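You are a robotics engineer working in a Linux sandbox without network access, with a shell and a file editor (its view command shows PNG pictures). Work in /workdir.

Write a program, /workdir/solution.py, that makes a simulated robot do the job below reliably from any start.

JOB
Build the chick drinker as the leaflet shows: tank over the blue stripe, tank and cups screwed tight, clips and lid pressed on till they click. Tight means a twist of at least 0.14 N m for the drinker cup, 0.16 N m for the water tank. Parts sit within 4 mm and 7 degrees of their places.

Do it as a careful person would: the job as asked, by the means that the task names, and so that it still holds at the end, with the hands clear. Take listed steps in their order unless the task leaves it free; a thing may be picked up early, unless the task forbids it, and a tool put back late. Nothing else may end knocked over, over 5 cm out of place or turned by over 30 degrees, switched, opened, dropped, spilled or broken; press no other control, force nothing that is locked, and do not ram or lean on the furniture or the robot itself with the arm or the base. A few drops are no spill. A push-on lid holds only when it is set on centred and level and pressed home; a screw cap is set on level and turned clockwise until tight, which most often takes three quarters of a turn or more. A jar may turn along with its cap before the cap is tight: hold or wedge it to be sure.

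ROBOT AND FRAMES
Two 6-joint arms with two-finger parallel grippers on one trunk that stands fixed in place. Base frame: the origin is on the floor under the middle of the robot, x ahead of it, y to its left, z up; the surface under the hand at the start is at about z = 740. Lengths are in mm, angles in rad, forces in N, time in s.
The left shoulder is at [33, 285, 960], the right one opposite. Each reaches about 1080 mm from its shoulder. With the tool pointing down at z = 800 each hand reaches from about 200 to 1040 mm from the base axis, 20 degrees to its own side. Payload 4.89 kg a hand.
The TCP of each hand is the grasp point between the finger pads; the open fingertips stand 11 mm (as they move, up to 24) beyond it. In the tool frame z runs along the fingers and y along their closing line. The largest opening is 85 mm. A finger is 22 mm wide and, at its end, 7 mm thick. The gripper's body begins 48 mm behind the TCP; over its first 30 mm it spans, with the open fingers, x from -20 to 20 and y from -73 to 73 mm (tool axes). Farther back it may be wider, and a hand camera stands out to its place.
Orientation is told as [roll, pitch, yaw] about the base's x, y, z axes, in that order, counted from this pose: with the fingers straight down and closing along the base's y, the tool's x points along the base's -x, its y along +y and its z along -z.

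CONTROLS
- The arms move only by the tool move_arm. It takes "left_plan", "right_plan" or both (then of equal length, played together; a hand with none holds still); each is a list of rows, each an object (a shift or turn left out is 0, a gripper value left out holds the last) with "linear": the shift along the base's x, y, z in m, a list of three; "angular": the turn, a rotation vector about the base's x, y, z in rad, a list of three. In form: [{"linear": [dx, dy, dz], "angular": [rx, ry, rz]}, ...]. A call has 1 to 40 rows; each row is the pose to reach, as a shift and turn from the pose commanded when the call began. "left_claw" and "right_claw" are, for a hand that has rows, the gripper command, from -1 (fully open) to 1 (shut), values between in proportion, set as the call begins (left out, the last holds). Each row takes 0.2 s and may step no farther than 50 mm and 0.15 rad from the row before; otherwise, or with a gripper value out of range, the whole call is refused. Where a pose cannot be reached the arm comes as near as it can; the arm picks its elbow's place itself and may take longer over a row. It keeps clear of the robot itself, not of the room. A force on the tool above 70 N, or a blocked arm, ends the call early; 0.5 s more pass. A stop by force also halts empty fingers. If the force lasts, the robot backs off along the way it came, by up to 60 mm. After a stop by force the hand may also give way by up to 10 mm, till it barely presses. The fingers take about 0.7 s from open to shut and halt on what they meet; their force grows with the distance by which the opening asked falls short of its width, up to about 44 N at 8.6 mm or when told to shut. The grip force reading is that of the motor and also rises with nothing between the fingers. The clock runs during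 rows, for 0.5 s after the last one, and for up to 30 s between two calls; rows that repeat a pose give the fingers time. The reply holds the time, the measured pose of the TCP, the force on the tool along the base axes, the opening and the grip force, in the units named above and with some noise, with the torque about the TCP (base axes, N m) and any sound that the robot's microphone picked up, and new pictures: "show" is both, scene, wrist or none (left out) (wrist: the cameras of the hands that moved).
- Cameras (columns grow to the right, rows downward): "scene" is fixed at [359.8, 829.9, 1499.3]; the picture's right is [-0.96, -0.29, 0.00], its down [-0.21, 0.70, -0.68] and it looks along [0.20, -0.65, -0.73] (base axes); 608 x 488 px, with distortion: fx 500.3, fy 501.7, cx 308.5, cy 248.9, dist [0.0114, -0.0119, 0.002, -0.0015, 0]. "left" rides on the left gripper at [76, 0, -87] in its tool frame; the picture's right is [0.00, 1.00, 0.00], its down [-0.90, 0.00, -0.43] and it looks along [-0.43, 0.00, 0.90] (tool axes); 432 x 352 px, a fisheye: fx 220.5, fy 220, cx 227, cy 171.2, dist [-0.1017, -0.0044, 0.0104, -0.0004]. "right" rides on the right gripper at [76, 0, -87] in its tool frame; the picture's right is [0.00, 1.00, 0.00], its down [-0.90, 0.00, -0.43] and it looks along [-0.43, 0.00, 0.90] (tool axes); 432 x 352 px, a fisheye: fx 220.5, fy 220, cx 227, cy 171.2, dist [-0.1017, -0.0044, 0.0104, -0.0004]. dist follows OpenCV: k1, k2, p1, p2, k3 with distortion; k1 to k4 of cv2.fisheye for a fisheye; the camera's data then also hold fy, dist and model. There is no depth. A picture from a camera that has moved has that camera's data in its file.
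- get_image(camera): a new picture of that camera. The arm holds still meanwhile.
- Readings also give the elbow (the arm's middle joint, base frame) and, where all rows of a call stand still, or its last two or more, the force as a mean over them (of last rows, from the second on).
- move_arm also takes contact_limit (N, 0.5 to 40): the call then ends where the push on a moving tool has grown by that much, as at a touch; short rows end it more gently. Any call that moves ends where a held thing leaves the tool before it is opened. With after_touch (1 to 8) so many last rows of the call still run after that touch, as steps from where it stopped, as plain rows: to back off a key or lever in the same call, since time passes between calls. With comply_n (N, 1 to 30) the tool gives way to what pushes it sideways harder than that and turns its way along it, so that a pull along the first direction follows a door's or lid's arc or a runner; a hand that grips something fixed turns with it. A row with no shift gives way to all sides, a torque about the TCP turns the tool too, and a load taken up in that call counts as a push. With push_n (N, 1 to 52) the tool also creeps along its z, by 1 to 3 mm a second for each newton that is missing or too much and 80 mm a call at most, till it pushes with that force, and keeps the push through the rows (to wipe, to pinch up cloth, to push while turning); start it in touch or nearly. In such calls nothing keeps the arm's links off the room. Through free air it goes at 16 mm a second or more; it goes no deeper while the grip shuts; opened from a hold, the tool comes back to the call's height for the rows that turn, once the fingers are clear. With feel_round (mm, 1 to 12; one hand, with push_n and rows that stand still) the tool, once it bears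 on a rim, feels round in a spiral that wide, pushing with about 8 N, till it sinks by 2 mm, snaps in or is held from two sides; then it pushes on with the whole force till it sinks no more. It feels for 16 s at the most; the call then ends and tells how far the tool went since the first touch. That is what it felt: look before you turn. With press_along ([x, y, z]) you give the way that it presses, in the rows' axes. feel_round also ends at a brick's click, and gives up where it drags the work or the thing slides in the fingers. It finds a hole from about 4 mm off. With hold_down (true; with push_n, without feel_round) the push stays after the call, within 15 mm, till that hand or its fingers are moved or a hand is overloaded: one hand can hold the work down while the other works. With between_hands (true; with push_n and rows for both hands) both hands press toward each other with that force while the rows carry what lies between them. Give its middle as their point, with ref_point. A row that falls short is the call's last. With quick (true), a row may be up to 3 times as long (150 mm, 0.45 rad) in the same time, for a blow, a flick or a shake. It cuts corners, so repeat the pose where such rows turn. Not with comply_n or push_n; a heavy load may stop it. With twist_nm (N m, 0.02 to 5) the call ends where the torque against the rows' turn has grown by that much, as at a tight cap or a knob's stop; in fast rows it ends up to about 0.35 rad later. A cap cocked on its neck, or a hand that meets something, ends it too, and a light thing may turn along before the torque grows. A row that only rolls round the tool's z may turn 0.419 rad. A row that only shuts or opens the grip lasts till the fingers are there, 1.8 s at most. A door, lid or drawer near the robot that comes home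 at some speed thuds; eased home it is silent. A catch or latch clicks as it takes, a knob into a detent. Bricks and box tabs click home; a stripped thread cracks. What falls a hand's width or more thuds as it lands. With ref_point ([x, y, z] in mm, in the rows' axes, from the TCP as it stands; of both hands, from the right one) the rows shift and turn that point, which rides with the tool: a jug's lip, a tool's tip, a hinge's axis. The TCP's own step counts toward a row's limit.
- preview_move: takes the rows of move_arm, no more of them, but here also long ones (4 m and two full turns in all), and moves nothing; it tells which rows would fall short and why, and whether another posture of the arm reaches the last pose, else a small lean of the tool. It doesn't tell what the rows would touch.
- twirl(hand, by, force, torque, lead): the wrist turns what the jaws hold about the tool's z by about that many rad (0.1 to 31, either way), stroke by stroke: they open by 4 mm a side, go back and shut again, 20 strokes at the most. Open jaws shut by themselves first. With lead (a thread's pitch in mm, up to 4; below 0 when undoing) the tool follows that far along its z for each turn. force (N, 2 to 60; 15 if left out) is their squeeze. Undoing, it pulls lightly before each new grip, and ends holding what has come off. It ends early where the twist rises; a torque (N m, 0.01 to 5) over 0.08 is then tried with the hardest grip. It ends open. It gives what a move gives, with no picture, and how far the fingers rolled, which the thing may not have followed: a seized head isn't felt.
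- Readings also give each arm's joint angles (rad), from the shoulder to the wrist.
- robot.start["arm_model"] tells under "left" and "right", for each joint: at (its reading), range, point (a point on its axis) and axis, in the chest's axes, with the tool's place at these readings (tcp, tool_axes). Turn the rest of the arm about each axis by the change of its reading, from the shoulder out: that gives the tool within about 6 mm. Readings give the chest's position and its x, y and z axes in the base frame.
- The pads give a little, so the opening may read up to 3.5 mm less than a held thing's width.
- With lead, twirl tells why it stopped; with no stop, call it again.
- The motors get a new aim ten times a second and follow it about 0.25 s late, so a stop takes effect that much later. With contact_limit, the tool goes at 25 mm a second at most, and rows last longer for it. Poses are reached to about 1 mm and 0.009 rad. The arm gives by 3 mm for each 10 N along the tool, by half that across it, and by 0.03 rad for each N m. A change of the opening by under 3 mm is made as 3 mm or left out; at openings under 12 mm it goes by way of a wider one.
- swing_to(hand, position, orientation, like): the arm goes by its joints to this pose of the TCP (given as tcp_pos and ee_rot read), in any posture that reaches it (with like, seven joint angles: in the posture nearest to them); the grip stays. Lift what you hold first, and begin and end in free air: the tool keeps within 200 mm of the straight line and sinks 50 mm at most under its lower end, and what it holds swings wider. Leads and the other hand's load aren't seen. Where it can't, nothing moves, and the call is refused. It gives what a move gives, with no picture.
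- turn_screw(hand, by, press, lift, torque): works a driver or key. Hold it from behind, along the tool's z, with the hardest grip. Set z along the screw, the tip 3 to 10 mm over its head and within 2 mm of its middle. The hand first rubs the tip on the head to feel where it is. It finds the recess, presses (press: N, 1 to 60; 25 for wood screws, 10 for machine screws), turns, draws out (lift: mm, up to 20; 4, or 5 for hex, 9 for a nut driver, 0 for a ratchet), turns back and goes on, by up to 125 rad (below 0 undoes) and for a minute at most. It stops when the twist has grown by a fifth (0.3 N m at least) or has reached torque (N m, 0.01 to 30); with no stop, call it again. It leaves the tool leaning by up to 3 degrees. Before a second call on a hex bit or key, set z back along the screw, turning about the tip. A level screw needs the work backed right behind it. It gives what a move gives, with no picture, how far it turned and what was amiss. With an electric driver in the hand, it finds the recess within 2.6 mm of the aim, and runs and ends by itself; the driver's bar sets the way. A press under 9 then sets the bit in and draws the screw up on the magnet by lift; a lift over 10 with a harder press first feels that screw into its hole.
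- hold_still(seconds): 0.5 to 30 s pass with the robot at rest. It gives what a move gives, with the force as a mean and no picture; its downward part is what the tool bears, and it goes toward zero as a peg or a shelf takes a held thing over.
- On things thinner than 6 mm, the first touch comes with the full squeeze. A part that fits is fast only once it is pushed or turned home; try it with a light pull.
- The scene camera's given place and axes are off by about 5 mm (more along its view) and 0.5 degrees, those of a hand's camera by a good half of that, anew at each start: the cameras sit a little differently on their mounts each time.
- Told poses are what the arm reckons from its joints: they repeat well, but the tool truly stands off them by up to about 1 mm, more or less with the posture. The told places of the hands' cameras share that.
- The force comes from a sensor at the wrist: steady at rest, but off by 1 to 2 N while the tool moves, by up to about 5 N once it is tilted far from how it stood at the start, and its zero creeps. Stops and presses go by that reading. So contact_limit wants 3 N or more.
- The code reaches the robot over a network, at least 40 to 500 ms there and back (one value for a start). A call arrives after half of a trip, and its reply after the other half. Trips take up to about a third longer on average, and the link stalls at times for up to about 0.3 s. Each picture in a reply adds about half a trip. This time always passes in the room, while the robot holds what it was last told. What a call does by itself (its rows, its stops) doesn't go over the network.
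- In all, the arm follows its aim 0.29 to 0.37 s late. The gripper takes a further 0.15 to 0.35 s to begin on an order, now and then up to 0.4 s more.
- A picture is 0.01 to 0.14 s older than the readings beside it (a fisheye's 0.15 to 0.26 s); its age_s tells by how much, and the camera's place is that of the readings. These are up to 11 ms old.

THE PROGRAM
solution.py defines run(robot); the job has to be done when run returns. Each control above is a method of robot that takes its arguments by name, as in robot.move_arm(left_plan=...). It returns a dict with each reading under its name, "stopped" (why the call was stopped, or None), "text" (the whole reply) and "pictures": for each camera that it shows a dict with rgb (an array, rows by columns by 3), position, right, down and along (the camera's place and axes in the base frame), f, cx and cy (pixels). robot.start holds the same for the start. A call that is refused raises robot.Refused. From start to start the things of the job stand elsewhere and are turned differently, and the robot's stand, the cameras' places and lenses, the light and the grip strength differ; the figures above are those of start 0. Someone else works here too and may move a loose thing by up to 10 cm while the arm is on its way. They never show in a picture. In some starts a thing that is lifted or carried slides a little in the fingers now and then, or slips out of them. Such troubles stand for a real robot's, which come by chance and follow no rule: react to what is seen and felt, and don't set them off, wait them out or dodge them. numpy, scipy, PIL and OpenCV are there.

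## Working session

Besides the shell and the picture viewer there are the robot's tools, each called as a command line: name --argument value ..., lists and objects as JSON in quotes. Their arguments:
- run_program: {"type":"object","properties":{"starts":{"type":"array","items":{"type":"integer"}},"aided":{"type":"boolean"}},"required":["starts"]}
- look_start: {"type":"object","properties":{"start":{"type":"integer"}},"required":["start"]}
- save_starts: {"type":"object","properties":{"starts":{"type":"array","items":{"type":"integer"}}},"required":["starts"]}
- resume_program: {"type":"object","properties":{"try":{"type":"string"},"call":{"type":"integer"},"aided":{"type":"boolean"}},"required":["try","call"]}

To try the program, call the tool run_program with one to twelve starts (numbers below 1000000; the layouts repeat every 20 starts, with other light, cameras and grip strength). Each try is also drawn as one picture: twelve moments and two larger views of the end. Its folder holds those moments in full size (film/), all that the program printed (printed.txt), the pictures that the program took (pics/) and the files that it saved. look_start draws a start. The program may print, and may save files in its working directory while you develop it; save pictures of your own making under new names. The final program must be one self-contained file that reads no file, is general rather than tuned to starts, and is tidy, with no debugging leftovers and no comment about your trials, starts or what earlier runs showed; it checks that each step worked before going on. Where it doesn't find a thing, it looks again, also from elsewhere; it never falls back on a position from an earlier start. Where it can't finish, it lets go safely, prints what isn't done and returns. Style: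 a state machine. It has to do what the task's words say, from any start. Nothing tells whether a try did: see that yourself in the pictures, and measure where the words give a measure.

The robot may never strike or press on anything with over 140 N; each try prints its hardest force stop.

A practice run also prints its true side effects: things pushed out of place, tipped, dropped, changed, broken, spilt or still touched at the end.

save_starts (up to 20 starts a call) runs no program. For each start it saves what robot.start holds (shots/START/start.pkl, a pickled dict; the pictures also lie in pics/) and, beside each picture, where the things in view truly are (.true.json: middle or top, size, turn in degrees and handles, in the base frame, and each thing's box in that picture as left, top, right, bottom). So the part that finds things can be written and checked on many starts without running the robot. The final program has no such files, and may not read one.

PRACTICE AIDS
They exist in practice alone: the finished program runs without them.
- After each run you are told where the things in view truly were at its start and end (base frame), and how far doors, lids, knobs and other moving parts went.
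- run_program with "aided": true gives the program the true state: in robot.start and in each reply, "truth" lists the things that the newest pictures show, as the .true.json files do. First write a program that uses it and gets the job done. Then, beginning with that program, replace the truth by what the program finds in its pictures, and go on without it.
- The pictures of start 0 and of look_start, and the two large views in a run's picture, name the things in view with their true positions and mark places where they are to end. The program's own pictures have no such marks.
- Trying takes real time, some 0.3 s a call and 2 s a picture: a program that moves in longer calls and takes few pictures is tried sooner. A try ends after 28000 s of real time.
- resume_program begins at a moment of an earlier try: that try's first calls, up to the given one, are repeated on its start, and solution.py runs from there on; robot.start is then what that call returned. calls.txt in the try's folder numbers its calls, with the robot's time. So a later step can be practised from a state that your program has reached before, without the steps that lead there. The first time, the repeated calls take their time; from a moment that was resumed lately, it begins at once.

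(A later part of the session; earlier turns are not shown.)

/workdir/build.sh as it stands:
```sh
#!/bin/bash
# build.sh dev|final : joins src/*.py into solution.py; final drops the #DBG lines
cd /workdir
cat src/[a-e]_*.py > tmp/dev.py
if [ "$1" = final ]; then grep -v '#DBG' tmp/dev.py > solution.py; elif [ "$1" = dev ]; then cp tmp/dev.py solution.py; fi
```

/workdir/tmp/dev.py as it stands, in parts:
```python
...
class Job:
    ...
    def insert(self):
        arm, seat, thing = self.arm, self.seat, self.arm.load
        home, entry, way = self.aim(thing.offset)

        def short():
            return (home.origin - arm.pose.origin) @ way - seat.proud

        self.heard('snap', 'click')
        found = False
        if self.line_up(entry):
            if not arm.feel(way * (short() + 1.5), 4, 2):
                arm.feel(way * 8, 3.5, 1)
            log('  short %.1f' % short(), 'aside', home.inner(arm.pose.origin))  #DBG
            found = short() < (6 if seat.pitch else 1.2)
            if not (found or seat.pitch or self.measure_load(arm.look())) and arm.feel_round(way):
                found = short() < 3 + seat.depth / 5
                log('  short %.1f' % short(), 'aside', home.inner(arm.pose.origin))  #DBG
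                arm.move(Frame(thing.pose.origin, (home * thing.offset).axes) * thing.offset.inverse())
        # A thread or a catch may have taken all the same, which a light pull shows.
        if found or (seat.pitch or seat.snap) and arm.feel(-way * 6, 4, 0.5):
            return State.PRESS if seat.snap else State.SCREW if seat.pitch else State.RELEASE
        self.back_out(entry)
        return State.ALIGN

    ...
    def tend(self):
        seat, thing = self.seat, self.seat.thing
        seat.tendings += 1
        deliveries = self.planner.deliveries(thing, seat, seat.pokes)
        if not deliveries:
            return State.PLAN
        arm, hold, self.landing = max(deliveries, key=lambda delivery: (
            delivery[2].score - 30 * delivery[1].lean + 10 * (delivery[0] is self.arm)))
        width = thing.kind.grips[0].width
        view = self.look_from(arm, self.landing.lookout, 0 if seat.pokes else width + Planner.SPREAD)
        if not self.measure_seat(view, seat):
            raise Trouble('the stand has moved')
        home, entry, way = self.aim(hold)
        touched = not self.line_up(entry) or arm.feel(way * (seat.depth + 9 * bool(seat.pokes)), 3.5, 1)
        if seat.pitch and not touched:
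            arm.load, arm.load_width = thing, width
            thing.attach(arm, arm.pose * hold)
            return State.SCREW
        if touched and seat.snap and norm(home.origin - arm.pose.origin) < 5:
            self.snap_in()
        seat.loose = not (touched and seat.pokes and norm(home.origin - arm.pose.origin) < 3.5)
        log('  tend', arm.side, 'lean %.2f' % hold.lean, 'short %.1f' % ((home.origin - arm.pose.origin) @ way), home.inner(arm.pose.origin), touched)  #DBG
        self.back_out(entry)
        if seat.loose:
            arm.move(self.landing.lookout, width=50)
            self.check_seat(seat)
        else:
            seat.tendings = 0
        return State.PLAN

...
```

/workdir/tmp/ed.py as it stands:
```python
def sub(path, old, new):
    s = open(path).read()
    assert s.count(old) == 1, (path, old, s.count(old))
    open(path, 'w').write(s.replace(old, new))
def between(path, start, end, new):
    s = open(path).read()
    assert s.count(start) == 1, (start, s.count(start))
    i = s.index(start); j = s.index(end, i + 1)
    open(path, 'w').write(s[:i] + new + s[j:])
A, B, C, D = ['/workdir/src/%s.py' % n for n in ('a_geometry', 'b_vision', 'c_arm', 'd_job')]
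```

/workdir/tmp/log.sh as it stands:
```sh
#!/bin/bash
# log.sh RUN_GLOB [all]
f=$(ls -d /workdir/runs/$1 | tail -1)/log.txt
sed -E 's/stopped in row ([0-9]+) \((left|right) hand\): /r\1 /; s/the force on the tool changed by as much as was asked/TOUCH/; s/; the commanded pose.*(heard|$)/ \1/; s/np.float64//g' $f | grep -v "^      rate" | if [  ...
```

```bash
cd /workdir && tmp/log.sh '030*' all | cut -c1-150 | head -42
```

```text
SURVEY None
PLAN None
TEND clip
  route 2.00 50 [<439.8 -578.8 1059.9 y-0.000 t-0.000>, <679.8 57.8 1059.9 y0.242 t-0.000>]
    #1 1559s r <679.3 57.7 1059.6 y0.241 t-0.000> w0.0 F [-0.4  0.1 -0.9] T [-0.01 -0.05  0.04]  
    #2 1562s r <813.1 159.3 904.1 y0.003 t-1.202> w0.0 F [ 0.3 -0.4  0.3] T [-0.01  0.11  0.05]  
    #3 picture [ 0.59 -0.09  0.46]
  stand 0.58 <834.3 80.8 740.0 y-1.557 t0.000> [-0.12  0.44  0.  ]
  truth stand<834.3 80.8 740.0 y-1.557 t0.000> off [ 0.28 -0.17 -0.  ] yaw -89.0 tilt 0
    #4 1564s r <812.8 161.1 904.5 y0.012 t-1.203> w0.0 F [ 0.4 -0.2  1.6] T [-0.02  0.27  0.02]  
    #5 1565s r <812.9 161.0 904.6 y0.012 t-1.196> w0.0 F [ 0.5 -0.1  1. ] T [-0.03  0.19  0.01]  
    #6 1570s r <812.8 160.2 863.0 y0.012 t-1.196> w0.0 F [0.4 0.  1. ] T [-0.03  0.2   0.  ] {'contact_limit': 5} 
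    #7 1571s r <812.7 160.2 860.9 y0.012 t-1.196> w0.0 F [ 0.2 -0.2  0.6] T [-0.01  0.13  0.03]  
    #8 1572s r <812.7 160.1 861.8 y0.020 t-1.208> w0.0 F [ 0.3 -0.6  0.8] T [0.01 0.15 0.06]  
    #9 1577s r <812.5 160.2 843.2 y0.020 t-1.208> w0.0 F [ 0.8 -0.6  2.1] T [0.   0.2  0.09] {'contact_limit': 3.5} r23 TOUCH 
    #10 1579s r <812.4 160.2 843.0 y0.020 t-1.211> w0.0 F [ 0.7 -0.7  4.9] T [0.   0.18 0.09]  
    #11 1580s r <812.4 160.2 842.9 y0.019 t-1.213> w0.0 F [ 1.  -0.6  6.5] T [-0.01  0.14  0.06]  
    #12 1581s r <812.3 160.2 842.8 y0.020 t-1.215> w0.0 F [ 0.8 -1.   8.6] T [0.01 0.13 0.11]  
    #13 1582s r <812.0 160.2 842.5 y0.020 t-1.220> w0.0 F [ 1.  -0.7 11.4] T [-0.02  0.    0.05]  
    #14 1584s r <811.9 160.2 842.2 y0.018 t-1.222> w0.0 F [ 1.  -1.1 13.7] T [0.   0.05 0.07]  
    #15 1585s r <812.5 160.1 841.4 y0.014 t-1.220> w0.0 F [ 0.  -3.3 15.1] T [-0.04  0.    0.09]   heard: snap
    #16 1586s r <812.7 160.2 841.7 y0.017 t-1.209> w0.0 F [ 0.6 -0.8  6.3] T [0.   0.16 0.09]  
  tend right lean 1.20 short -0.1 [ 0.15 -0.34  0.01] True
    #17 1587s r <812.1 160.8 860.8 y0.013 t-1.195> w0.0 F [ 0.  -0.4  0.6] T [0.01 0.12 0.05]  
    #18 1589s r <812.3 160.6 903.5 y0.013 t-1.195> w0.0 F [0.9 0.5 0.7] T [-0.04  0.19 -0.09]  
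PLAN clip
TEND clip
  route 1.36 50 [<730.0 97.1 908.6 y0.247 t-0.000>, <814.4 -49.7 908.6 y-1.557 t-0.000>]
    #19 1592s r <730.8 96.2 908.7 y0.241 t-0.007> w0.0 F [ 0.7  0.2 -0.4] T [-0.02  0.13  0.05]  
    #20 1596s r <814.6 -48.8 907.9 y-1.553 t-0.002> w0.0 F [-0.1  0.2 -0.8] T [-0.03  0.    0.04]  
    #21 1598s r <835.3 -39.1 908.9 y-1.560 t-0.003> w0.0 F [-0.2  0.  -1.2] T [-0.02 -0.01  0.05]  
    #22 picture [ 0.7  -0.02  0.15]
  stand 0.73 <834.3 81.1 740.0 y-1.567 t0.000> [-0.74  0.22 -0.  ]
  truth stand<834.3 81.1 740.0 y-1.567 t0.000> off [ 0.34  0.06 -0.  ] yaw -89.0 tilt 0
    #23 1599s r <834.5 0.9 908.4 y-1.560 t-0.006> w0.0 F [ 0.  -0.5 -0.4] T [0.07 0.02 0.05]  
    #24 1604s r <834.9 1.3 866.9 y-1.560 t-0.007> w0.0 F [0.2 0.1 0.2] T [-0.02  0.04  0.05] {'contact_limit': 5} 
    #25 1605s r <834.9 1.4 867.1 y-1.569 t-0.003> w0.0 F [-0.2 -0.1  0.2] T [ 0.   -0.01  0.05]  
    #26 1606s r <834.2 0.7 866.0 y-1.569 t-0.003> w0.0 F [0.2 0.1 0.1] T [-0.02  0.06  0.06]  
    #27 1611s r <834.0 0.7 846.8 y-1.569 t-0.003> w0.0 F [0.  0.  0.8] T [0.   0.03 0.05] {'contact_limit': 3.5} r23 TOUCH 
    #28 1612s r <834.0 0.7 846.8 y-1.569 t-0.002> w0.0 F [-0.1 -0.6  3.3] T [0.02 0.11 0.06]  
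    #29 1614s r <834.0 0.8 846.7 y-1.569 t-0.003> w0.0 F [-0.8 -0.5  5.2] T [0.   0.04 0.06]  
    #30 1615s r <834.0 0.8 846.7 y-1.569 t-0.003> w0.0 F [-1.5 -0.9  6.8] T [0.   0.03 0.05]  
```

```bash
cd /workdir && ls runs/022_start45/*.pkl | xargs -n1 basename | tr '\n' ' '; python3 - <<'EOF'
import sys; sys.path.insert(0,'tmp')
from ed import *
sub(D,'''            arm.load, arm.load_width = thing, width
''','''            arm.load, arm.load_width, self.insertions = thing, width, 0
''')
EOF
./build.sh
```

```text
inspect210.pkl s054_pick_pipe.pkl s064_seat_pipe.pkl s073_done_pipe.pkl s076_pick_clip.pkl s084_seat_clip.pkl s100_pick_clip.pkl s108_seat_clip.pkl s125_pick_plug.pkl s135_seat_plug.pkl s142_done_plug.pkl s147_pick_plug.pkl s155_seat_plug.pkl s164_seat_plug.pkl s173_seat_plug.pkl s182_seat_plug.pkl s191_down_plug.pkl s213_pick_plug.pkl s221_seat_plug.pkl s228_done_plug.pkl s233_pick_cup.pkl s242_seat_cup.pkl s252_seat_cup.pkl s263_seat_cup.pkl s273_pick_cup.pkl s282_seat_cup.pkl s292_seat_cup.pkl s302_seat_cup.pkl s313_pick_cup.pkl s322_down_cup.pkl s331_pick_cup.pkl s340_seat_cup.pkl s350_seat_cup.pkl s360_seat_cup.pkl s371_pick_float.pkl s379_seat_float.pkl s386_done_float.pkl s391_pick_float.pkl s400_seat_float.pkl s406_done_float.pkl s409_pick_float.pkl s418_seat_float.pkl s425_done_float.pkl s428_pick_tank.pkl s437_seat_tank.pkl s448_seat_tank.pkl s458_seat_tank.pkl s468_pick_strainer.pkl s476_seat_strainer.pkl s483_done_strainer.pkl s486_pick_lid.pkl s494_seat_lid.pkl s508_seat_lid.pkl s518_seat_lid.pkl search202.pkl views.pkl 
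```

```bash
cd /workdir && tmp/log.sh 022_start45 all | awk '/#146 /{p=1} /#168 /{p=0} p' | cut -c1-260; python3 tmp/mk_resume.py 022_start45 s273_pick_cup.pkl "job.doubt('cup')"
```

```text
    #146 286s l <461.5 379.8 837.0 y0.595 t-0.005> w37.9 F [ 0.6 -0.7 -0.1] T [0.09 0.1  0.03]  
    #147 picture [ 0.63  0.94 -0.75]
  truth plug<469.5 386.0 740.0 y-2.562 t0.000> off [0.48 0.95 0.  ] yaw -147.0 tilt 0
PLAN plug
  pick left plug<469.5 386.0 740.0 y-2.562 t0.000> Grip(width=24, tips=5, along=10, turn=0.0) <461.1 380.5 768.3 y0.579 t-0.000> score 40.0 spot None
GRASP plug
    #148 288s l <461.3 380.7 809.8 y0.576 t-0.005> w37.9 F [-0.8  0.1  0.8] T [-0.04 -0.09  0.03]  
    #149 289s l <461.3 380.8 809.9 y0.576 t-0.003> w37.9 F [-0.6 -0.1  0. ] T [ 0.   -0.07  0.03]  
    #150 292s l <460.7 380.4 768.8 y0.576 t-0.003> w37.9 F [ 0.1 -0.1  0.2] T [0.01 0.05 0.03] {'contact_limit': 8} 
    #151 293s l <460.7 380.4 768.6 y0.576 t-0.003> w23.9 F [ 0.2 -0.2  0.6] T [0.03 0.07 0.02]  
    #152 295s l <461.1 380.0 836.7 y0.583 t-0.004> w23.9 F [-0.9 -0.4 -0.8] T [ 0.05 -0.09  0.  ]  
ALIGN plug
    #153 296s l <461.1 380.4 885.6 y0.583 t-0.004> w23.9 F [ 0.3  0.3 -0.9] T [-0.05  0.07 -0.01]  
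    #154 301s l <684.7 382.1 885.1 y-1.562 t-0.003> w23.9 F [-0.2 -0.3 -0.5] T [ 0.   -0.01  0.01]  
    #155 picture [ 0.7   0.98 -0.65]
  held 0.47 [-0.    0.    0.14] 34
  stand 0.71 <685.4 231.2 740.0 y-1.571 t0.000> [0.82 1.17 0.  ]
  truth plug<684.8 371.8 856.6 y1.580 t0.003> off [ 0.86  2.8  -0.37] yaw 90.0 tilt 1
  truth stand<685.4 231.2 740.0 y-1.571 t0.000> off [0.39 1.18 0.  ] yaw -90.0 tilt 0
INSERT plug
    #156 302s l <685.3 424.2 885.2 y-1.571 t-0.004> w23.9 F [-0.5 -0.5  0. ] T [ 0.08 -0.06  0.  ]  
    #157 304s l <685.3 423.9 824.3 y-1.571 t-0.005> w23.9 F [0.8 0.3 0.3] T [-0.04  0.15  0.02]  
    #158 305s l <685.7 424.0 823.3 y-1.571 t-0.009> w23.9 F [ 0.5 -0.9 -0.2] T [0.12 0.09 0.02]  
    #159 308s l <686.1 404.5 823.5 y-1.571 t-0.009> w23.9 F [-0.5  1.3  0.1] T [-0.06 -0.01  0.02] {'contact_limit': 4} r12 TOUCH 
  short 1.5 aside [1.53 0.72 0.2 ]
    #160 326s l <681.7 403.4 823.1 y-1.550 t-0.014> w23.9 F [-0.7 10.   8.3] T [-0.11  0.1  -0.04] {'push_n': 8, 'feel_round': 3, 'press_along': [-0.0004207282325498572, -0.99999991149388, 0.0]}  the left tool went since the first touch: [-4.2, -1.2, -0.5]
    #161 327s l <684.7 421.1 819.5 y-1.569 t-0.014> w23.9 F [ 0.5 -0.9  0.3] T [0.11 0.08 0.01]  
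    #162 328s l <685.6 424.3 885.8 y-1.571 t-0.007> w23.9 F [ 0.2 -0.7 -1. ] T [ 0.08  0.04 -0.01]  
ALIGN plug
    #163 330s l <685.3 383.5 886.4 y-1.578 t-0.009> w23.9 F [ 0.6  0.3 -0.1] T [-0.06  0.11  0.01]  
    #164 picture [ 0.59  0.86 -0.93]
  held 0.42 [-0.    0.    0.59] 33
  stand 0.66 <684.6 230.4 740.0 y-1.558 t0.000> [-2.85 -0.82  0.  ]
  truth plug<685.3 373.2 857.3 y1.564 t0.009> off [ 1.2   3.13 -0.65] yaw 89.0 tilt 0
  truth stand<684.6 230.4 740.0 y-1.558 t0.000> off [1.64 1.37 0.  ] yaw -89.0 tilt 0
INSERT plug
    #165 332s l <681.6 423.4 885.8 y-1.553 t-0.003> w23.9 F [ 0.3 -0.2 -0.7] T [0.03 0.05 0.01]  
    #166 333s l <683.3 422.8 824.1 y-1.560 t-0.002> w23.9 F [ 0.4  0.2 -0.5] T [-0.02  0.08  0.03]  
    #167 334s l <682.0 423.3 824.0 y-1.560 t-0.002> w23.9 F [ 0.5 -0.2 -0.1] T [0.04 0.11 0.02]  
```

```bash
cd /workdir && python3 - <<'EOF'
import sys; sys.path.insert(0,'tmp')
from ed import *
sub(D,"found = short() < (6 if seat.pitch else 1.2)","found = short() < (6 if seat.pitch else 3.5)")
EOF
./build.sh; python3 tmp/mk_resume.py 022_start45 s273_pick_cup.pkl "job.doubt('cup')"
```

```text
(no output)
```

resume_program --try "022_start45" --call 273 --aided true

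```text
start 45: the program ran to its end; ended at 1840 s after 337 calls; force stops 0; side effects: none; picture: runs/031_start45/film.png
truly, at the start (base frame, mm): square pipe middle [445.0, 59.0, 755.0], turned 107.0 degrees; end plug middle [469.0, 385.0, 752.0], turned -147.0 degrees; end plug middle [537.0, 297.0, 752.0], turned 81.0 degrees; cup float middle [585.0, -109.0, 761.0], turned -55.0 degrees; cup float middle [670.0, 24.0, 761.0], turned -73.0 degrees; cup float middle [666.0, -213.0, 761.0], turned 36.0 degrees; tank strainer middle [812.0, -95.0, 760.0], turned 24.0 degrees; saddle clip middle [580.0, 470.0, 749.0], turned -24.0 degrees; saddle clip middle [591.0, 385.0, 749.0], turned -44.0 degrees; drinker cup middle [979.0, -105.0, 759.0], turned -15.0 degrees; drinker cup middle [490.0, -239.0, 759.0], turned 133.0 degrees; drinker cup middle [590.0, 192.0, 759.0], turned 86.0 degrees; water tank middle [703.0, -53.0, 810.0], turned 158.0 degrees; tank lid middle [715.0, 523.0, 754.0], turned 159.0 degrees; drinker stand middle [685.0, 230.0, 779.0], turned -90.0 degrees
truly, at the end (base frame, mm): square pipe middle [678.0, 223.0, 811.0], turned -87.0 degrees; end plug middle [670.0, 386.0, 807.0], turned 93.0 degrees; end plug middle [686.0, 61.0, 807.0], turned -87.0 degrees; cup float middle [680.0, 183.0, 855.0], turned -22.0 degrees; cup float middle [684.0, 104.0, 855.0], turned -73.0 degrees; cup float middle [676.0, 263.0, 855.0], turned 23.0 degrees; tank strainer middle [671.0, 345.0, 954.0], turned 57.0 degrees; saddle clip middle [682.0, 144.0, 814.0], turned -87.0 degrees; saddle clip middle [674.0, 304.0, 814.0], turned -87.0 degrees; drinker cup middle [676.0, 263.0, 837.0], turned 4.0 degrees; drinker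 cup middle [680.0, 184.0, 837.0], turned -178.0 degrees; drinker cup middle [683.0, 104.0, 837.0], turned 156.0 degrees; water tank middle [672.0, 345.0, 888.0], turned -122.0 degrees; tank lid middle [671.0, 345.0, 981.0], turned 147.0 degrees; forked post middle [675.0, -820.0, 815.0], turned -90.0 degrees
The drinker is built.
```

```bash
cd /workdir && tmp/log.sh '031*' all | cut -c1-250 | head -60; tmp/log.sh '031*' | grep -E "held|short|TROUBLE|rolled|confirm"
```

```text
SURVEY None
PLAN None
TEND cup
    #1 669s l <489.2 -241.3 1059.7 y-2.621 t-0.004> w64.0 F [-1.2 -0.4 -0.4] T [ 0.04 -0.14 -0.01]  
    #2 675s l <440.2 580.0 1059.2 y-0.002 t-0.003> w64.0 F [-0.4 -0.2 -0.2] T [ 0.02 -0.06  0.  ]  
    #3 679s r <690.6 141.4 1059.1 y1.381 t-0.000> w64.4 F [ 1.3  0.  -0.7] T [0.   0.21 0.01]  
    #4 681s r <696.1 145.4 920.5 y1.379 t-0.003> w64.4 F [ 0.9 -0.3  0.2] T [0.06 0.14 0.02]  
    #5 picture [0.82 0.15 0.05]
  stand 0.69 <678.5 223.8 740.0 y-1.519 t0.000> [-4.28 -2.16  0.  ]
  truth stand<678.5 223.8 740.0 y-1.519 t0.000> off [ 0.5  -0.16 -0.  ] yaw -87.0 tilt 0
    #6 682s r <685.0 104.5 920.3 y1.361 t-0.003> w64.4 F [ 1.3  0.3 -0.1] T [-0.05  0.22  0.  ]  
    #7 684s r <684.9 103.8 920.5 y1.361 t-0.006> w64.4 F [ 1.2  0.1 -0.3] T [-0.01  0.19  0.01]  
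    #8 689s r <684.8 104.4 870.5 y1.361 t-0.006> w64.4 F [ 0.9 -0.2  0.6] T [0.03 0.15 0.01] {'contact_limit': 5} 
    #9 690s r <684.8 104.3 870.4 y1.362 t-0.003> w64.4 F [ 1.1 -0.8  0.4] T [0.13 0.17 0.02]  
    #10 692s r <684.6 104.4 863.1 y1.362 t-0.003> w64.4 F [ 1.9 -0.6  0.6] T [0.09 0.27 0.02] {'contact_limit': 3.5} 
SCREW cup
    #11 706s r <683.5 104.6 863.5 y1.291 t-0.004> w74.1 F [ 1.2  0.1 -0.2] T [0.01 0.19 0.01] {'by': 22.43067690106012, 'force': 20, 'torque': 0.28, 'lead': (1.5)} the twist at the wrist rose to the torque asked for fingers rolled: 0.017 strokes: 2 s
  rolled 0.017 True
    #12 776s r <683.1 104.7 868.4 y-3.079 t-0.009> w74.1 F [ 1.7  0.1 -0.2] T [0.   0.27 0.01] {'by': -22.43067690106012, 'force': 20, 'torque': 0.56, 'lead': (-1.5)}  fingers rolled: -14.486 strokes: 6
    #13 810s r <683.6 105.2 875.7 y-3.082 t-0.010> w50.4 F [ 1.9  0.3 -1.3] T [-0.05  0.29 -0.01] {'by': -22.43067690106012, 'force': 20, 'torque': 0.56, 'lead': (-1.5)} it has come off its thread and is still held fingers rolled: -6.283 strokes: 3 s
    #14 815s r <683.9 105.6 887.5 y-3.082 t-0.010> w50.4 F [ 1.3 -0.2 -1. ] T [ 0.06  0.21 -0.01] {'contact_limit': 4} 
ALIGN cup
    #15 817s r <683.2 105.4 920.4 y-3.082 t-0.010> w50.4 F [ 0.9 -0.1 -1.5] T [0.03 0.15 0.  ]  
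    #16 819s r <649.9 122.3 920.3 y2.669 t-0.003> w50.4 F [ 1.2 -0.6 -0.1] T [0.1  0.18 0.01]  
    #17 picture [ 0.54  0.49 -0.35]
  held 0.90 slide 5.9 (0.61)
  stand 0.65 <677.9 224.3 740.0 y-1.523 t0.000> [-1.07  0.48  0.  ]
  truth stand<677.9 224.3 740.0 y-1.523 t0.000> off [-0.11  0.35 -0.  ] yaw -87.0 tilt 0
  truth cup<649.6 122.7 873.9 y2.669 t0.003> off [0.62 0.64 1.86] yaw 157.0 tilt 1
INSERT cup
    #18 821s r <683.0 104.7 919.6 y2.670 t-0.003> w50.4 F [ 0.6  0.5 -0.7] T [-0.07  0.11  0.01]  
    #19 822s r <684.0 105.4 919.8 y2.670 t-0.007> w50.4 F [ 0.9  0.6 -0.5] T [-0.09  0.15  0.01]  
    #20 826s r <684.0 105.3 876.4 y2.670 t-0.007> w50.4 F [ 1.3  0.2 -0.2] T [-0.01  0.18  0.02] {'contact_limit': 5} 
    #21 828s r <683.0 104.9 876.4 y2.662 t-0.003> w50.4 F [ 1.4  0.2 -0.8] T [-0.02  0.23  0.03]  
    #22 829s r <682.9 104.9 875.1 y2.670 t-0.003> w50.4 F [ 1.2 -0.4 -0.5] T [0.07 0.19 0.03]  
    #23 831s r <683.8 104.9 870.2 y2.669 t-0.004> w50.4 F [ 2.3  0.2 -0.1] T [0.01 0.2  0.01] {'contact_limit': 4} r5 TOUCH 
  short 1.8 aside [ 0.37  0.05 -6.16]
SCREW cup
    #24 910s r <684.5 105.8 866.7 y0.120 t-0.010> w74.3 F [ 0.6 -0.5 -0.8] T [0.08 0.09 0.01] {'by': 22.43067690106012, 'force': 20, 'torque': 0.28, 'lead': (1.5)} the twist at the wrist rose to the torque asked for fingers rolled: 19.076 strokes: 8 
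  rolled 19.076 True
RELEASE cup
    #25 912s r <683.9 106.3 934.3 y0.120 t-0.010> w74.3 F [ 0.6 -0.5 -1. ] T [0.08 0.11 0.  ]  
PLAN cup
TEND plug
    #26 915s r <685.5 54.3 934.6 y1.625 t-0.122> w0.0 F [ 1.4  0.  -0.3] T [ 0.    0.23 -0.02]  
    #27 917s r <685.8 54.3 886.9 y1.622 t-0.119> w0.0 F [ 0.4 -0.2  0.4] T [0.04 0.07 0.02]  
    #28 picture [0.72 0.07 0.05]
  stand 0.61 <677.9 225.5 740.0 y-1.521 t0.000> [0.34 1.17 0.  ]
  truth stand<677.9 225.5 740.0 y-1.521 t0.000> off [-0.15  1.5  -0.  ] yaw -87.0 tilt 0
    #29 918s r <688.9 15.2 887.0 y1.623 t-0.122> w0.0 F [ 0.9  0.4 -0.1] T [-0.05  0.16  0.  ]  
    #30 920s r <688.8 15.4 887.0 y1.623 t-0.122> w0.0 F [ 0.9  0.4 -0.4] T [-0.06  0.16  0.01]  
    #31 925s r <688.2 15.1 825.2 y1.623 t-0.122> w0.0 F [1.6 0.5 0.4] T [-0.07  0.23  0.01] {'contact_limit': 5} 
    #32 926s r <688.4 15.2 824.9 y1.623 t-0.119> w0.0 F [ 1.4  0.1 -0.5] T [-0.01  0.2   0.01]  
    #33 932s r <687.5 35.1 825.3 y1.623 t-0.121> w0.0 F [ 1.6 -1.1 -0.7] T [-0.04  0.26 -0.02] {'contact_limit': 3.5} r24 TOUCH 
  tend right lean 0.12 short 1.1 [ 1.16 -0.12 -0.37] True
    #34 933s r <688.2 15.6 824.9 y1.622 t-0.113> w0.0 F [ 1.4  0.8 -0.7] T [-0.13  0.23 -0.02]  
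    #35 935s r <688.5 14.8 886.8 y1.623 t-0.122> w0.0 F [ 1.2  0.4 -0.9] T [-0.07  0.19 -0.01]  
PLAN plug
TEND plug
    #36 937s r <688.5 14.8 1060.3 y1.623 t-0.121> w0.0 F [ 1.1 -0.3 -0.4] T [ 0.03  0.17 -0.01]  
  rolled 0.017 True
  held 0.90 slide 5.9 (0.61)
  short 1.8 aside [ 0.37  0.05 -6.16]
  rolled 19.076 True
  tend right lean 0.12 short 1.1 [ 1.16 -0.12 -0.37] True
  tend left lean 0.00 short -2.1 [-2.13  0.66  0.08] True
  held 0.87 slide -0.4 (0.87)
  short 0.3 aside [-0.36 -0.34 -4.7 ]
  rolled 18.64 True
  tend left lean 0.12 short -0.5 [0.46 0.02 0.05] True
  tend left lean 0.00 short -1.7 [-1.69  0.36 -0.35] True
  held 0.78 slide -0.4 (0.78)
  held 0.90 slide -0.3 (0.90)
  short 0.2 aside [ 0.41 -0.17 -4.6 ]
  rolled 18.919 True
  tend left lean 0.12 short 0.4 [-0.31 -0.58  0.78] True
  tend left lean 0.00 short -0.2 [-0.2  -0.11 -0.12] True
  held 1.00 slide 3.0 (0.96)
  short 0.1 aside [ 0.01 -0.67 -0.1 ]
  confirm 1.51 colour 0.94 [ 1.41  1.8  -0.  ]
  held 1.10 slide 0.4 (1.10)
  short 0.3 aside [-0.39 -0.07 -0.33]
  confirm 1.84 colour 1.00 [-0.3  -0.03 -0.  ]
  held 0.80 slide -0.1 (0.80)
  short -0.3 aside [-0.19  0.47  0.31]
  confirm 1.54 colour 0.89 [ 0.91 -2.07 -0.  ]
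  held 1.01 slide -0.5 (1.01)
  short 0.7 aside [ 0.51  0.22 -5.66]
  rolled 18.465 True
  tend left lean 0.00 short -2.1 [-2.15 -0.18 -0.3 ] True
  tend left lean 0.25 short 1.4 [ 1.4   0.12 -0.14] True
  held 0.92 slide -0.3 (0.92)
  short -0.0 aside [ 0.07 -0.08  0.03]
  confirm 1.72 colour 0.98 [ 0.04 -0.12 -0.  ]
  held 0.96 slide -0.1 (0.96)
  short 0.2 aside [ 0.25  0.18 -1.2 ]
  tend left lean 0.00 short -2.1 [ 2.08 -0.2   0.15] True
  tend left lean 0.25 short 0.8 [ 0.43 -0.62 -1.36] True
```

```bash
cd /workdir && ./build.sh dev
```

```text
(no output)
```

run_program --starts '[51,53,54,56]' --aided true

```text
start 51: the program ran to its end; ended at 1612 s after 571 calls; force stops 0; side effects: none; picture: runs/032_start51/film.png
truly, at the start (base frame, mm): square pipe middle [482.0, 370.0, 755.0], turned -86.0 degrees; end plug middle [751.0, 536.0, 752.0], turned -84.0 degrees; end plug middle [690.0, 559.0, 752.0], turned 64.0 degrees; cup float middle [492.0, 33.0, 761.0], turned -156.0 degrees; cup float middle [753.0, -47.0, 761.0], turned 96.0 degrees; cup float middle [463.0, -46.0, 761.0], turned -3.0 degrees; tank strainer middle [717.0, -355.0, 760.0], turned 100.0 degrees; saddle clip middle [570.0, 207.0, 749.0], turned -16.0 degrees; saddle clip middle [681.0, 416.0, 749.0], turned -130.0 degrees; drinker cup middle [821.0, -221.0, 759.0], turned -84.0 degrees; drinker cup middle [730.0, -116.0, 759.0], turned 149.0 degrees; drinker cup middle [553.0, -208.0, 759.0], turned 48.0 degrees; water tank middle [610.0, 5.0, 810.0], turned -34.0 degrees; tank lid middle [767.0, 383.0, 754.0], turned 144.0 degrees; drinker stand middle [735.0, 180.0, 779.0], turned -90.0 degrees; leaflet middle [993.0, 201.0, 873.0], turned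 -95.0 degrees
truly, at the end (base frame, mm): square pipe middle [735.0, 179.0, 811.0], turned -90.0 degrees; end plug middle [735.0, 17.0, 807.0], turned -90.0 degrees; end plug middle [736.0, 342.0, 807.0], turned 90.0 degrees; cup float middle [736.0, 139.0, 855.0], turned -110.0 degrees; cup float middle [735.0, 60.0, 855.0], turned 111.0 degrees; cup float middle [735.0, 219.0, 855.0], turned 15.0 degrees; tank strainer middle [736.0, 301.0, 954.0], turned -166.0 degrees; saddle clip middle [734.0, 100.0, 814.0], turned -91.0 degrees; saddle clip middle [735.0, 260.0, 814.0], turned -90.0 degrees; drinker cup middle [735.0, 139.0, 837.0], turned -85.0 degrees; drinker cup middle [735.0, 59.0, 837.0], turned 150.0 degrees; drinker cup middle [735.0, 219.0, 837.0], turned 78.0 degrees; water tank middle [735.0, 301.0, 888.0], turned 14.0 degrees; tank lid middle [736.0, 301.0, 981.0], turned 129.0 degrees
align: the cup has left the fingers
align: the float has left the fingers
The drinker is built.

start 53: the program ran to its end; ended at 1543 s after 585 calls; force stops 0; side effects: none; picture: runs/032_start53/film.png
truly, at the start (base frame, mm): square pipe middle [669.0, 272.0, 755.0], turned 94.0 degrees; end plug middle [807.0, 606.0, 752.0], turned 173.0 degrees; end plug middle [514.0, 483.0, 752.0], turned -118.0 degrees; cup float middle [884.0, 140.0, 761.0], turned 166.0 degrees; cup float middle [549.0, 39.0, 761.0], turned -102.0 degrees; cup float middle [511.0, -115.0, 761.0], turned -6.0 degrees; tank strainer middle [741.0, -28.0, 760.0], turned 19.0 degrees; saddle clip middle [805.0, 418.0, 749.0], turned -56.0 degrees; saddle clip middle [717.0, 492.0, 749.0], turned 172.0 degrees; drinker cup middle [903.0, -95.0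, 759.0], turned -25.0 degrees; drinker cup middle [877.0, 24.0, 759.0], turned -150.0 degrees; drinker cup middle [555.0, 133.0, 759.0], turned -97.0 degrees; water tank middle [992.0, -163.0, 810.0], turned 42.0 degrees; tank lid middle [902.0, 312.0, 754.0], turned -39.0 degrees; drinker stand middle [785.0, 230.0, 779.0], turned -90.0 degrees
truly, at the end (base frame, mm): square pipe middle [785.0, 229.0, 811.0], turned -90.0 degrees; end plug middle [784.0, 392.0, 807.0], turned 90.0 degrees; end plug middle [785.0, 67.0, 807.0], turned -90.0 degrees; cup float middle [786.0, 109.0, 855.0], turned -178.0 degrees; cup float middle [785.0, 189.0, 855.0], turned -85.0 degrees; cup float middle [784.0, 269.0, 855.0], turned 40.0 degrees; tank strainer middle [785.0, 351.0, 954.0], turned 64.0 degrees; saddle clip middle [785.0, 150.0, 814.0], turned -90.0 degrees; saddle clip middle [785.0, 310.0, 814.0], turned 90.0 degrees; drinker cup middle [785.0, 269.0, 837.0], turned -25.0 degrees; drinker cup middle [785.0, 109.0, 837.0], turned -120.0 degrees; drinker cup middle [785.0, 189.0, 837.0], turned -81.0 degrees; water tank middle [785.0, 351.0, 888.0], turned 87.0 degrees; tank lid middle [785.0, 351.0, 981.0], turned -39.0 degrees
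grasp: the jaws did not shut on the plug
The drinker is built.

start 54: the program ran to its end; ended at 1508 s after 545 calls; force stops 0; side effects: none; picture: runs/032_start54/film.png
truly, at the start (base frame, mm): square pipe middle [600.0, 259.0, 755.0], turned 97.0 degrees; end plug middle [962.0, 251.0, 752.0], turned 160.0 degrees; end plug middle [972.0, 537.0, 752.0], turned 53.0 degrees; cup float middle [675.0, -255.0, 761.0], turned -36.0 degrees; cup float middle [628.0, -194.0, 761.0], turned 88.0 degrees; cup float middle [784.0, -177.0, 761.0], turned -9.0 degrees; tank strainer middle [708.0, 124.0, 760.0], turned -173.0 degrees; saddle clip middle [887.0, 522.0, 749.0], turned -122.0 degrees; saddle clip middle [930.0, 377.0, 749.0], turned 47.0 degrees; drinker cup middle [686.0, 237.0, 759.0], turned 8.0 degrees; drinker cup middle [948.0, 180.0, 759.0], turned 72.0 degrees; drinker cup middle [868.0, -119.0, 759.0], turned -3.0 degrees; water tank middle [774.0, -41.0, 810.0], turned 81.0 degrees; tank lid middle [574.0, 484.0, 754.0], turned 5.0 degrees; drinker stand middle [835.0, 230.0, 779.0], turned -90.0 degrees
truly, at the end (base frame, mm): square pipe middle [835.0, 229.0, 811.0], turned -90.0 degrees; end plug middle [834.0, 67.0, 807.0], turned -90.0 degrees; end plug middle [835.0, 392.0, 807.0], turned 90.0 degrees; cup float middle [835.0, 269.0, 855.0], turned -21.0 degrees; cup float middle [835.0, 190.0, 855.0], turned 163.0 degrees; cup float middle [835.0, 109.0, 855.0], turned -24.0 degrees; tank strainer middle [835.0, 351.0, 954.0], turned -143.0 degrees; saddle clip middle [835.0, 150.0, 814.0], turned -90.0 degrees; saddle clip middle [835.0, 310.0, 814.0], turned 90.0 degrees; drinker cup middle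 [834.0, 109.0, 837.0], turned 8.0 degrees; drinker cup middle [835.0, 189.0, 837.0], turned 28.0 degrees; drinker cup middle [835.0, 269.0, 837.0], turned 20.0 degrees; water tank middle [835.0, 351.0, 888.0], turned 114.0 degrees; tank lid middle [835.0, 351.0, 981.0], turned 2.0 degrees
grasp: the lid has left the fingers
The drinker is built.

start 56: the program ran to its end; ended at 1459 s after 538 calls; force stops 0; side effects: none; picture: runs/032_start56/film.png
truly, at the start (base frame, mm): square pipe middle [570.0, 158.0, 755.0], turned -94.0 degrees; end plug middle [615.0, 360.0, 752.0], turned 128.0 degrees; end plug middle [452.0, 333.0, 752.0], turned 171.0 degrees; cup float middle [495.0, -279.0, 761.0], turned -175.0 degrees; cup float middle [700.0, -167.0, 761.0], turned 158.0 degrees; cup float middle [671.0, -98.0, 761.0], turned -31.0 degrees; tank strainer middle [479.0, -37.0, 760.0], turned 116.0 degrees; saddle clip middle [516.0, 379.0, 749.0], turned -31.0 degrees; saddle clip middle [400.0, 204.0, 749.0], turned -171.0 degrees; drinker cup middle [548.0, -219.0, 759.0], turned 89.0 degrees; drinker cup middle [727.0, -236.0, 759.0], turned 168.0 degrees; drinker cup middle [640.0, -402.0, 759.0], turned 23.0 degrees; water tank middle [794.0, -30.0, 810.0], turned 31.0 degrees; tank lid middle [739.0, 466.0, 754.0], turned -153.0 degrees; drinker stand middle [685.0, 130.0, 779.0], turned -90.0 degrees; leaflet middle [959.0, 72.0, 873.0], turned -91.0 degrees
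truly, at the end (base frame, mm): square pipe middle [685.0, 129.0, 811.0], turned -90.0 degrees; end plug middle [685.0, -33.0, 807.0], turned -90.0 degrees; end plug middle [685.0, 292.0, 807.0], turned 90.0 degrees; cup float middle [685.0, 170.0, 855.0], turned -130.0 degrees; cup float middle [685.0, 90.0, 855.0], turned 173.0 degrees; cup float middle [685.0, 10.0, 855.0], turned -15.0 degrees; saddle clip middle [685.0, 210.0, 814.0], turned -90.0 degrees; saddle clip middle [685.0, 50.0, 814.0], turned -90.0 degrees; drinker cup middle [685.0, 89.0, 837.0], turned 119.0 degrees; drinker cup middle [685.0, 9.0, 837.0], turned -163.0 degrees; drinker cup middle [685.0, 169.0, 837.0], turned 71.0 degrees; water tank middle [685.0, 251.0, 888.0], turned 63.0 degrees
grasp: the jaws did not shut on the clip
The drinker is built.
```

```bash
cd /workdir; ls; ls runs | tail -20; wc -l src/*; cat tmp/log.sh tmp/brief.sh build.sh
```

```text
build.sh
pics
runs
shots
solution.py
src
start0
tmp
020_start7
021_start4
021_start7
022_start45
022_start46
022_start48
022_start49
023_start48
024_start48
025_start48
026_start48
027_start49
028_start49
029_start49
030_start49
031_start45
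032_start51
032_start53
032_start54
032_start56
   459 src/a_geometry.py
   644 src/b_vision.py
   530 src/c_arm.py
   550 src/d_job.py
  2183 total
#!/bin/bash
# log.sh RUN_GLOB [all]
f=$(ls -d /workdir/runs/$1 | tail -1)/log.txt
sed -E 's/stopped in row ([0-9]+) \((left|right) hand\): /r\1 /; s/the force on the tool changed by as much as was asked/TOUCH/; s/; the commanded pose.*(heard|$)/ \1/; s/np.float64//g' $f | grep -v "^      rate" | if [ "$2" = all ]; then cat; else grep -v -E "^    #[0-9]+ (picture|[0-9]+s)" ; fi
#!/bin/bash
# brief.sh RUN_GLOB : only the events of interest
/workdir/tmp/log.sh $1 | grep -E "TROUBLE|INJECT|dropped|truths|identified|places|gone|route|escape|spot <|FINISH|SEARCH|confirm 0|confirm 1.[0-2]|rolled.*False" | sed -E 's/Grip\(width=([0-9.]+)[^)]*\)/g\1/; s/array//g; s/ +/ /g' | cut -c1-${2:-200}
#!/bin/bash
# build.sh dev|final : joins src/*.py into solution.py; final drops the #DBG lines
cd /workdir
cat src/[a-e]_*.py > tmp/dev.py
if [ "$1" = final ]; then grep -v '#DBG' tmp/dev.py > solution.py; elif [ "$1" = dev ]; then cp tmp/dev.py solution.py; fi
```

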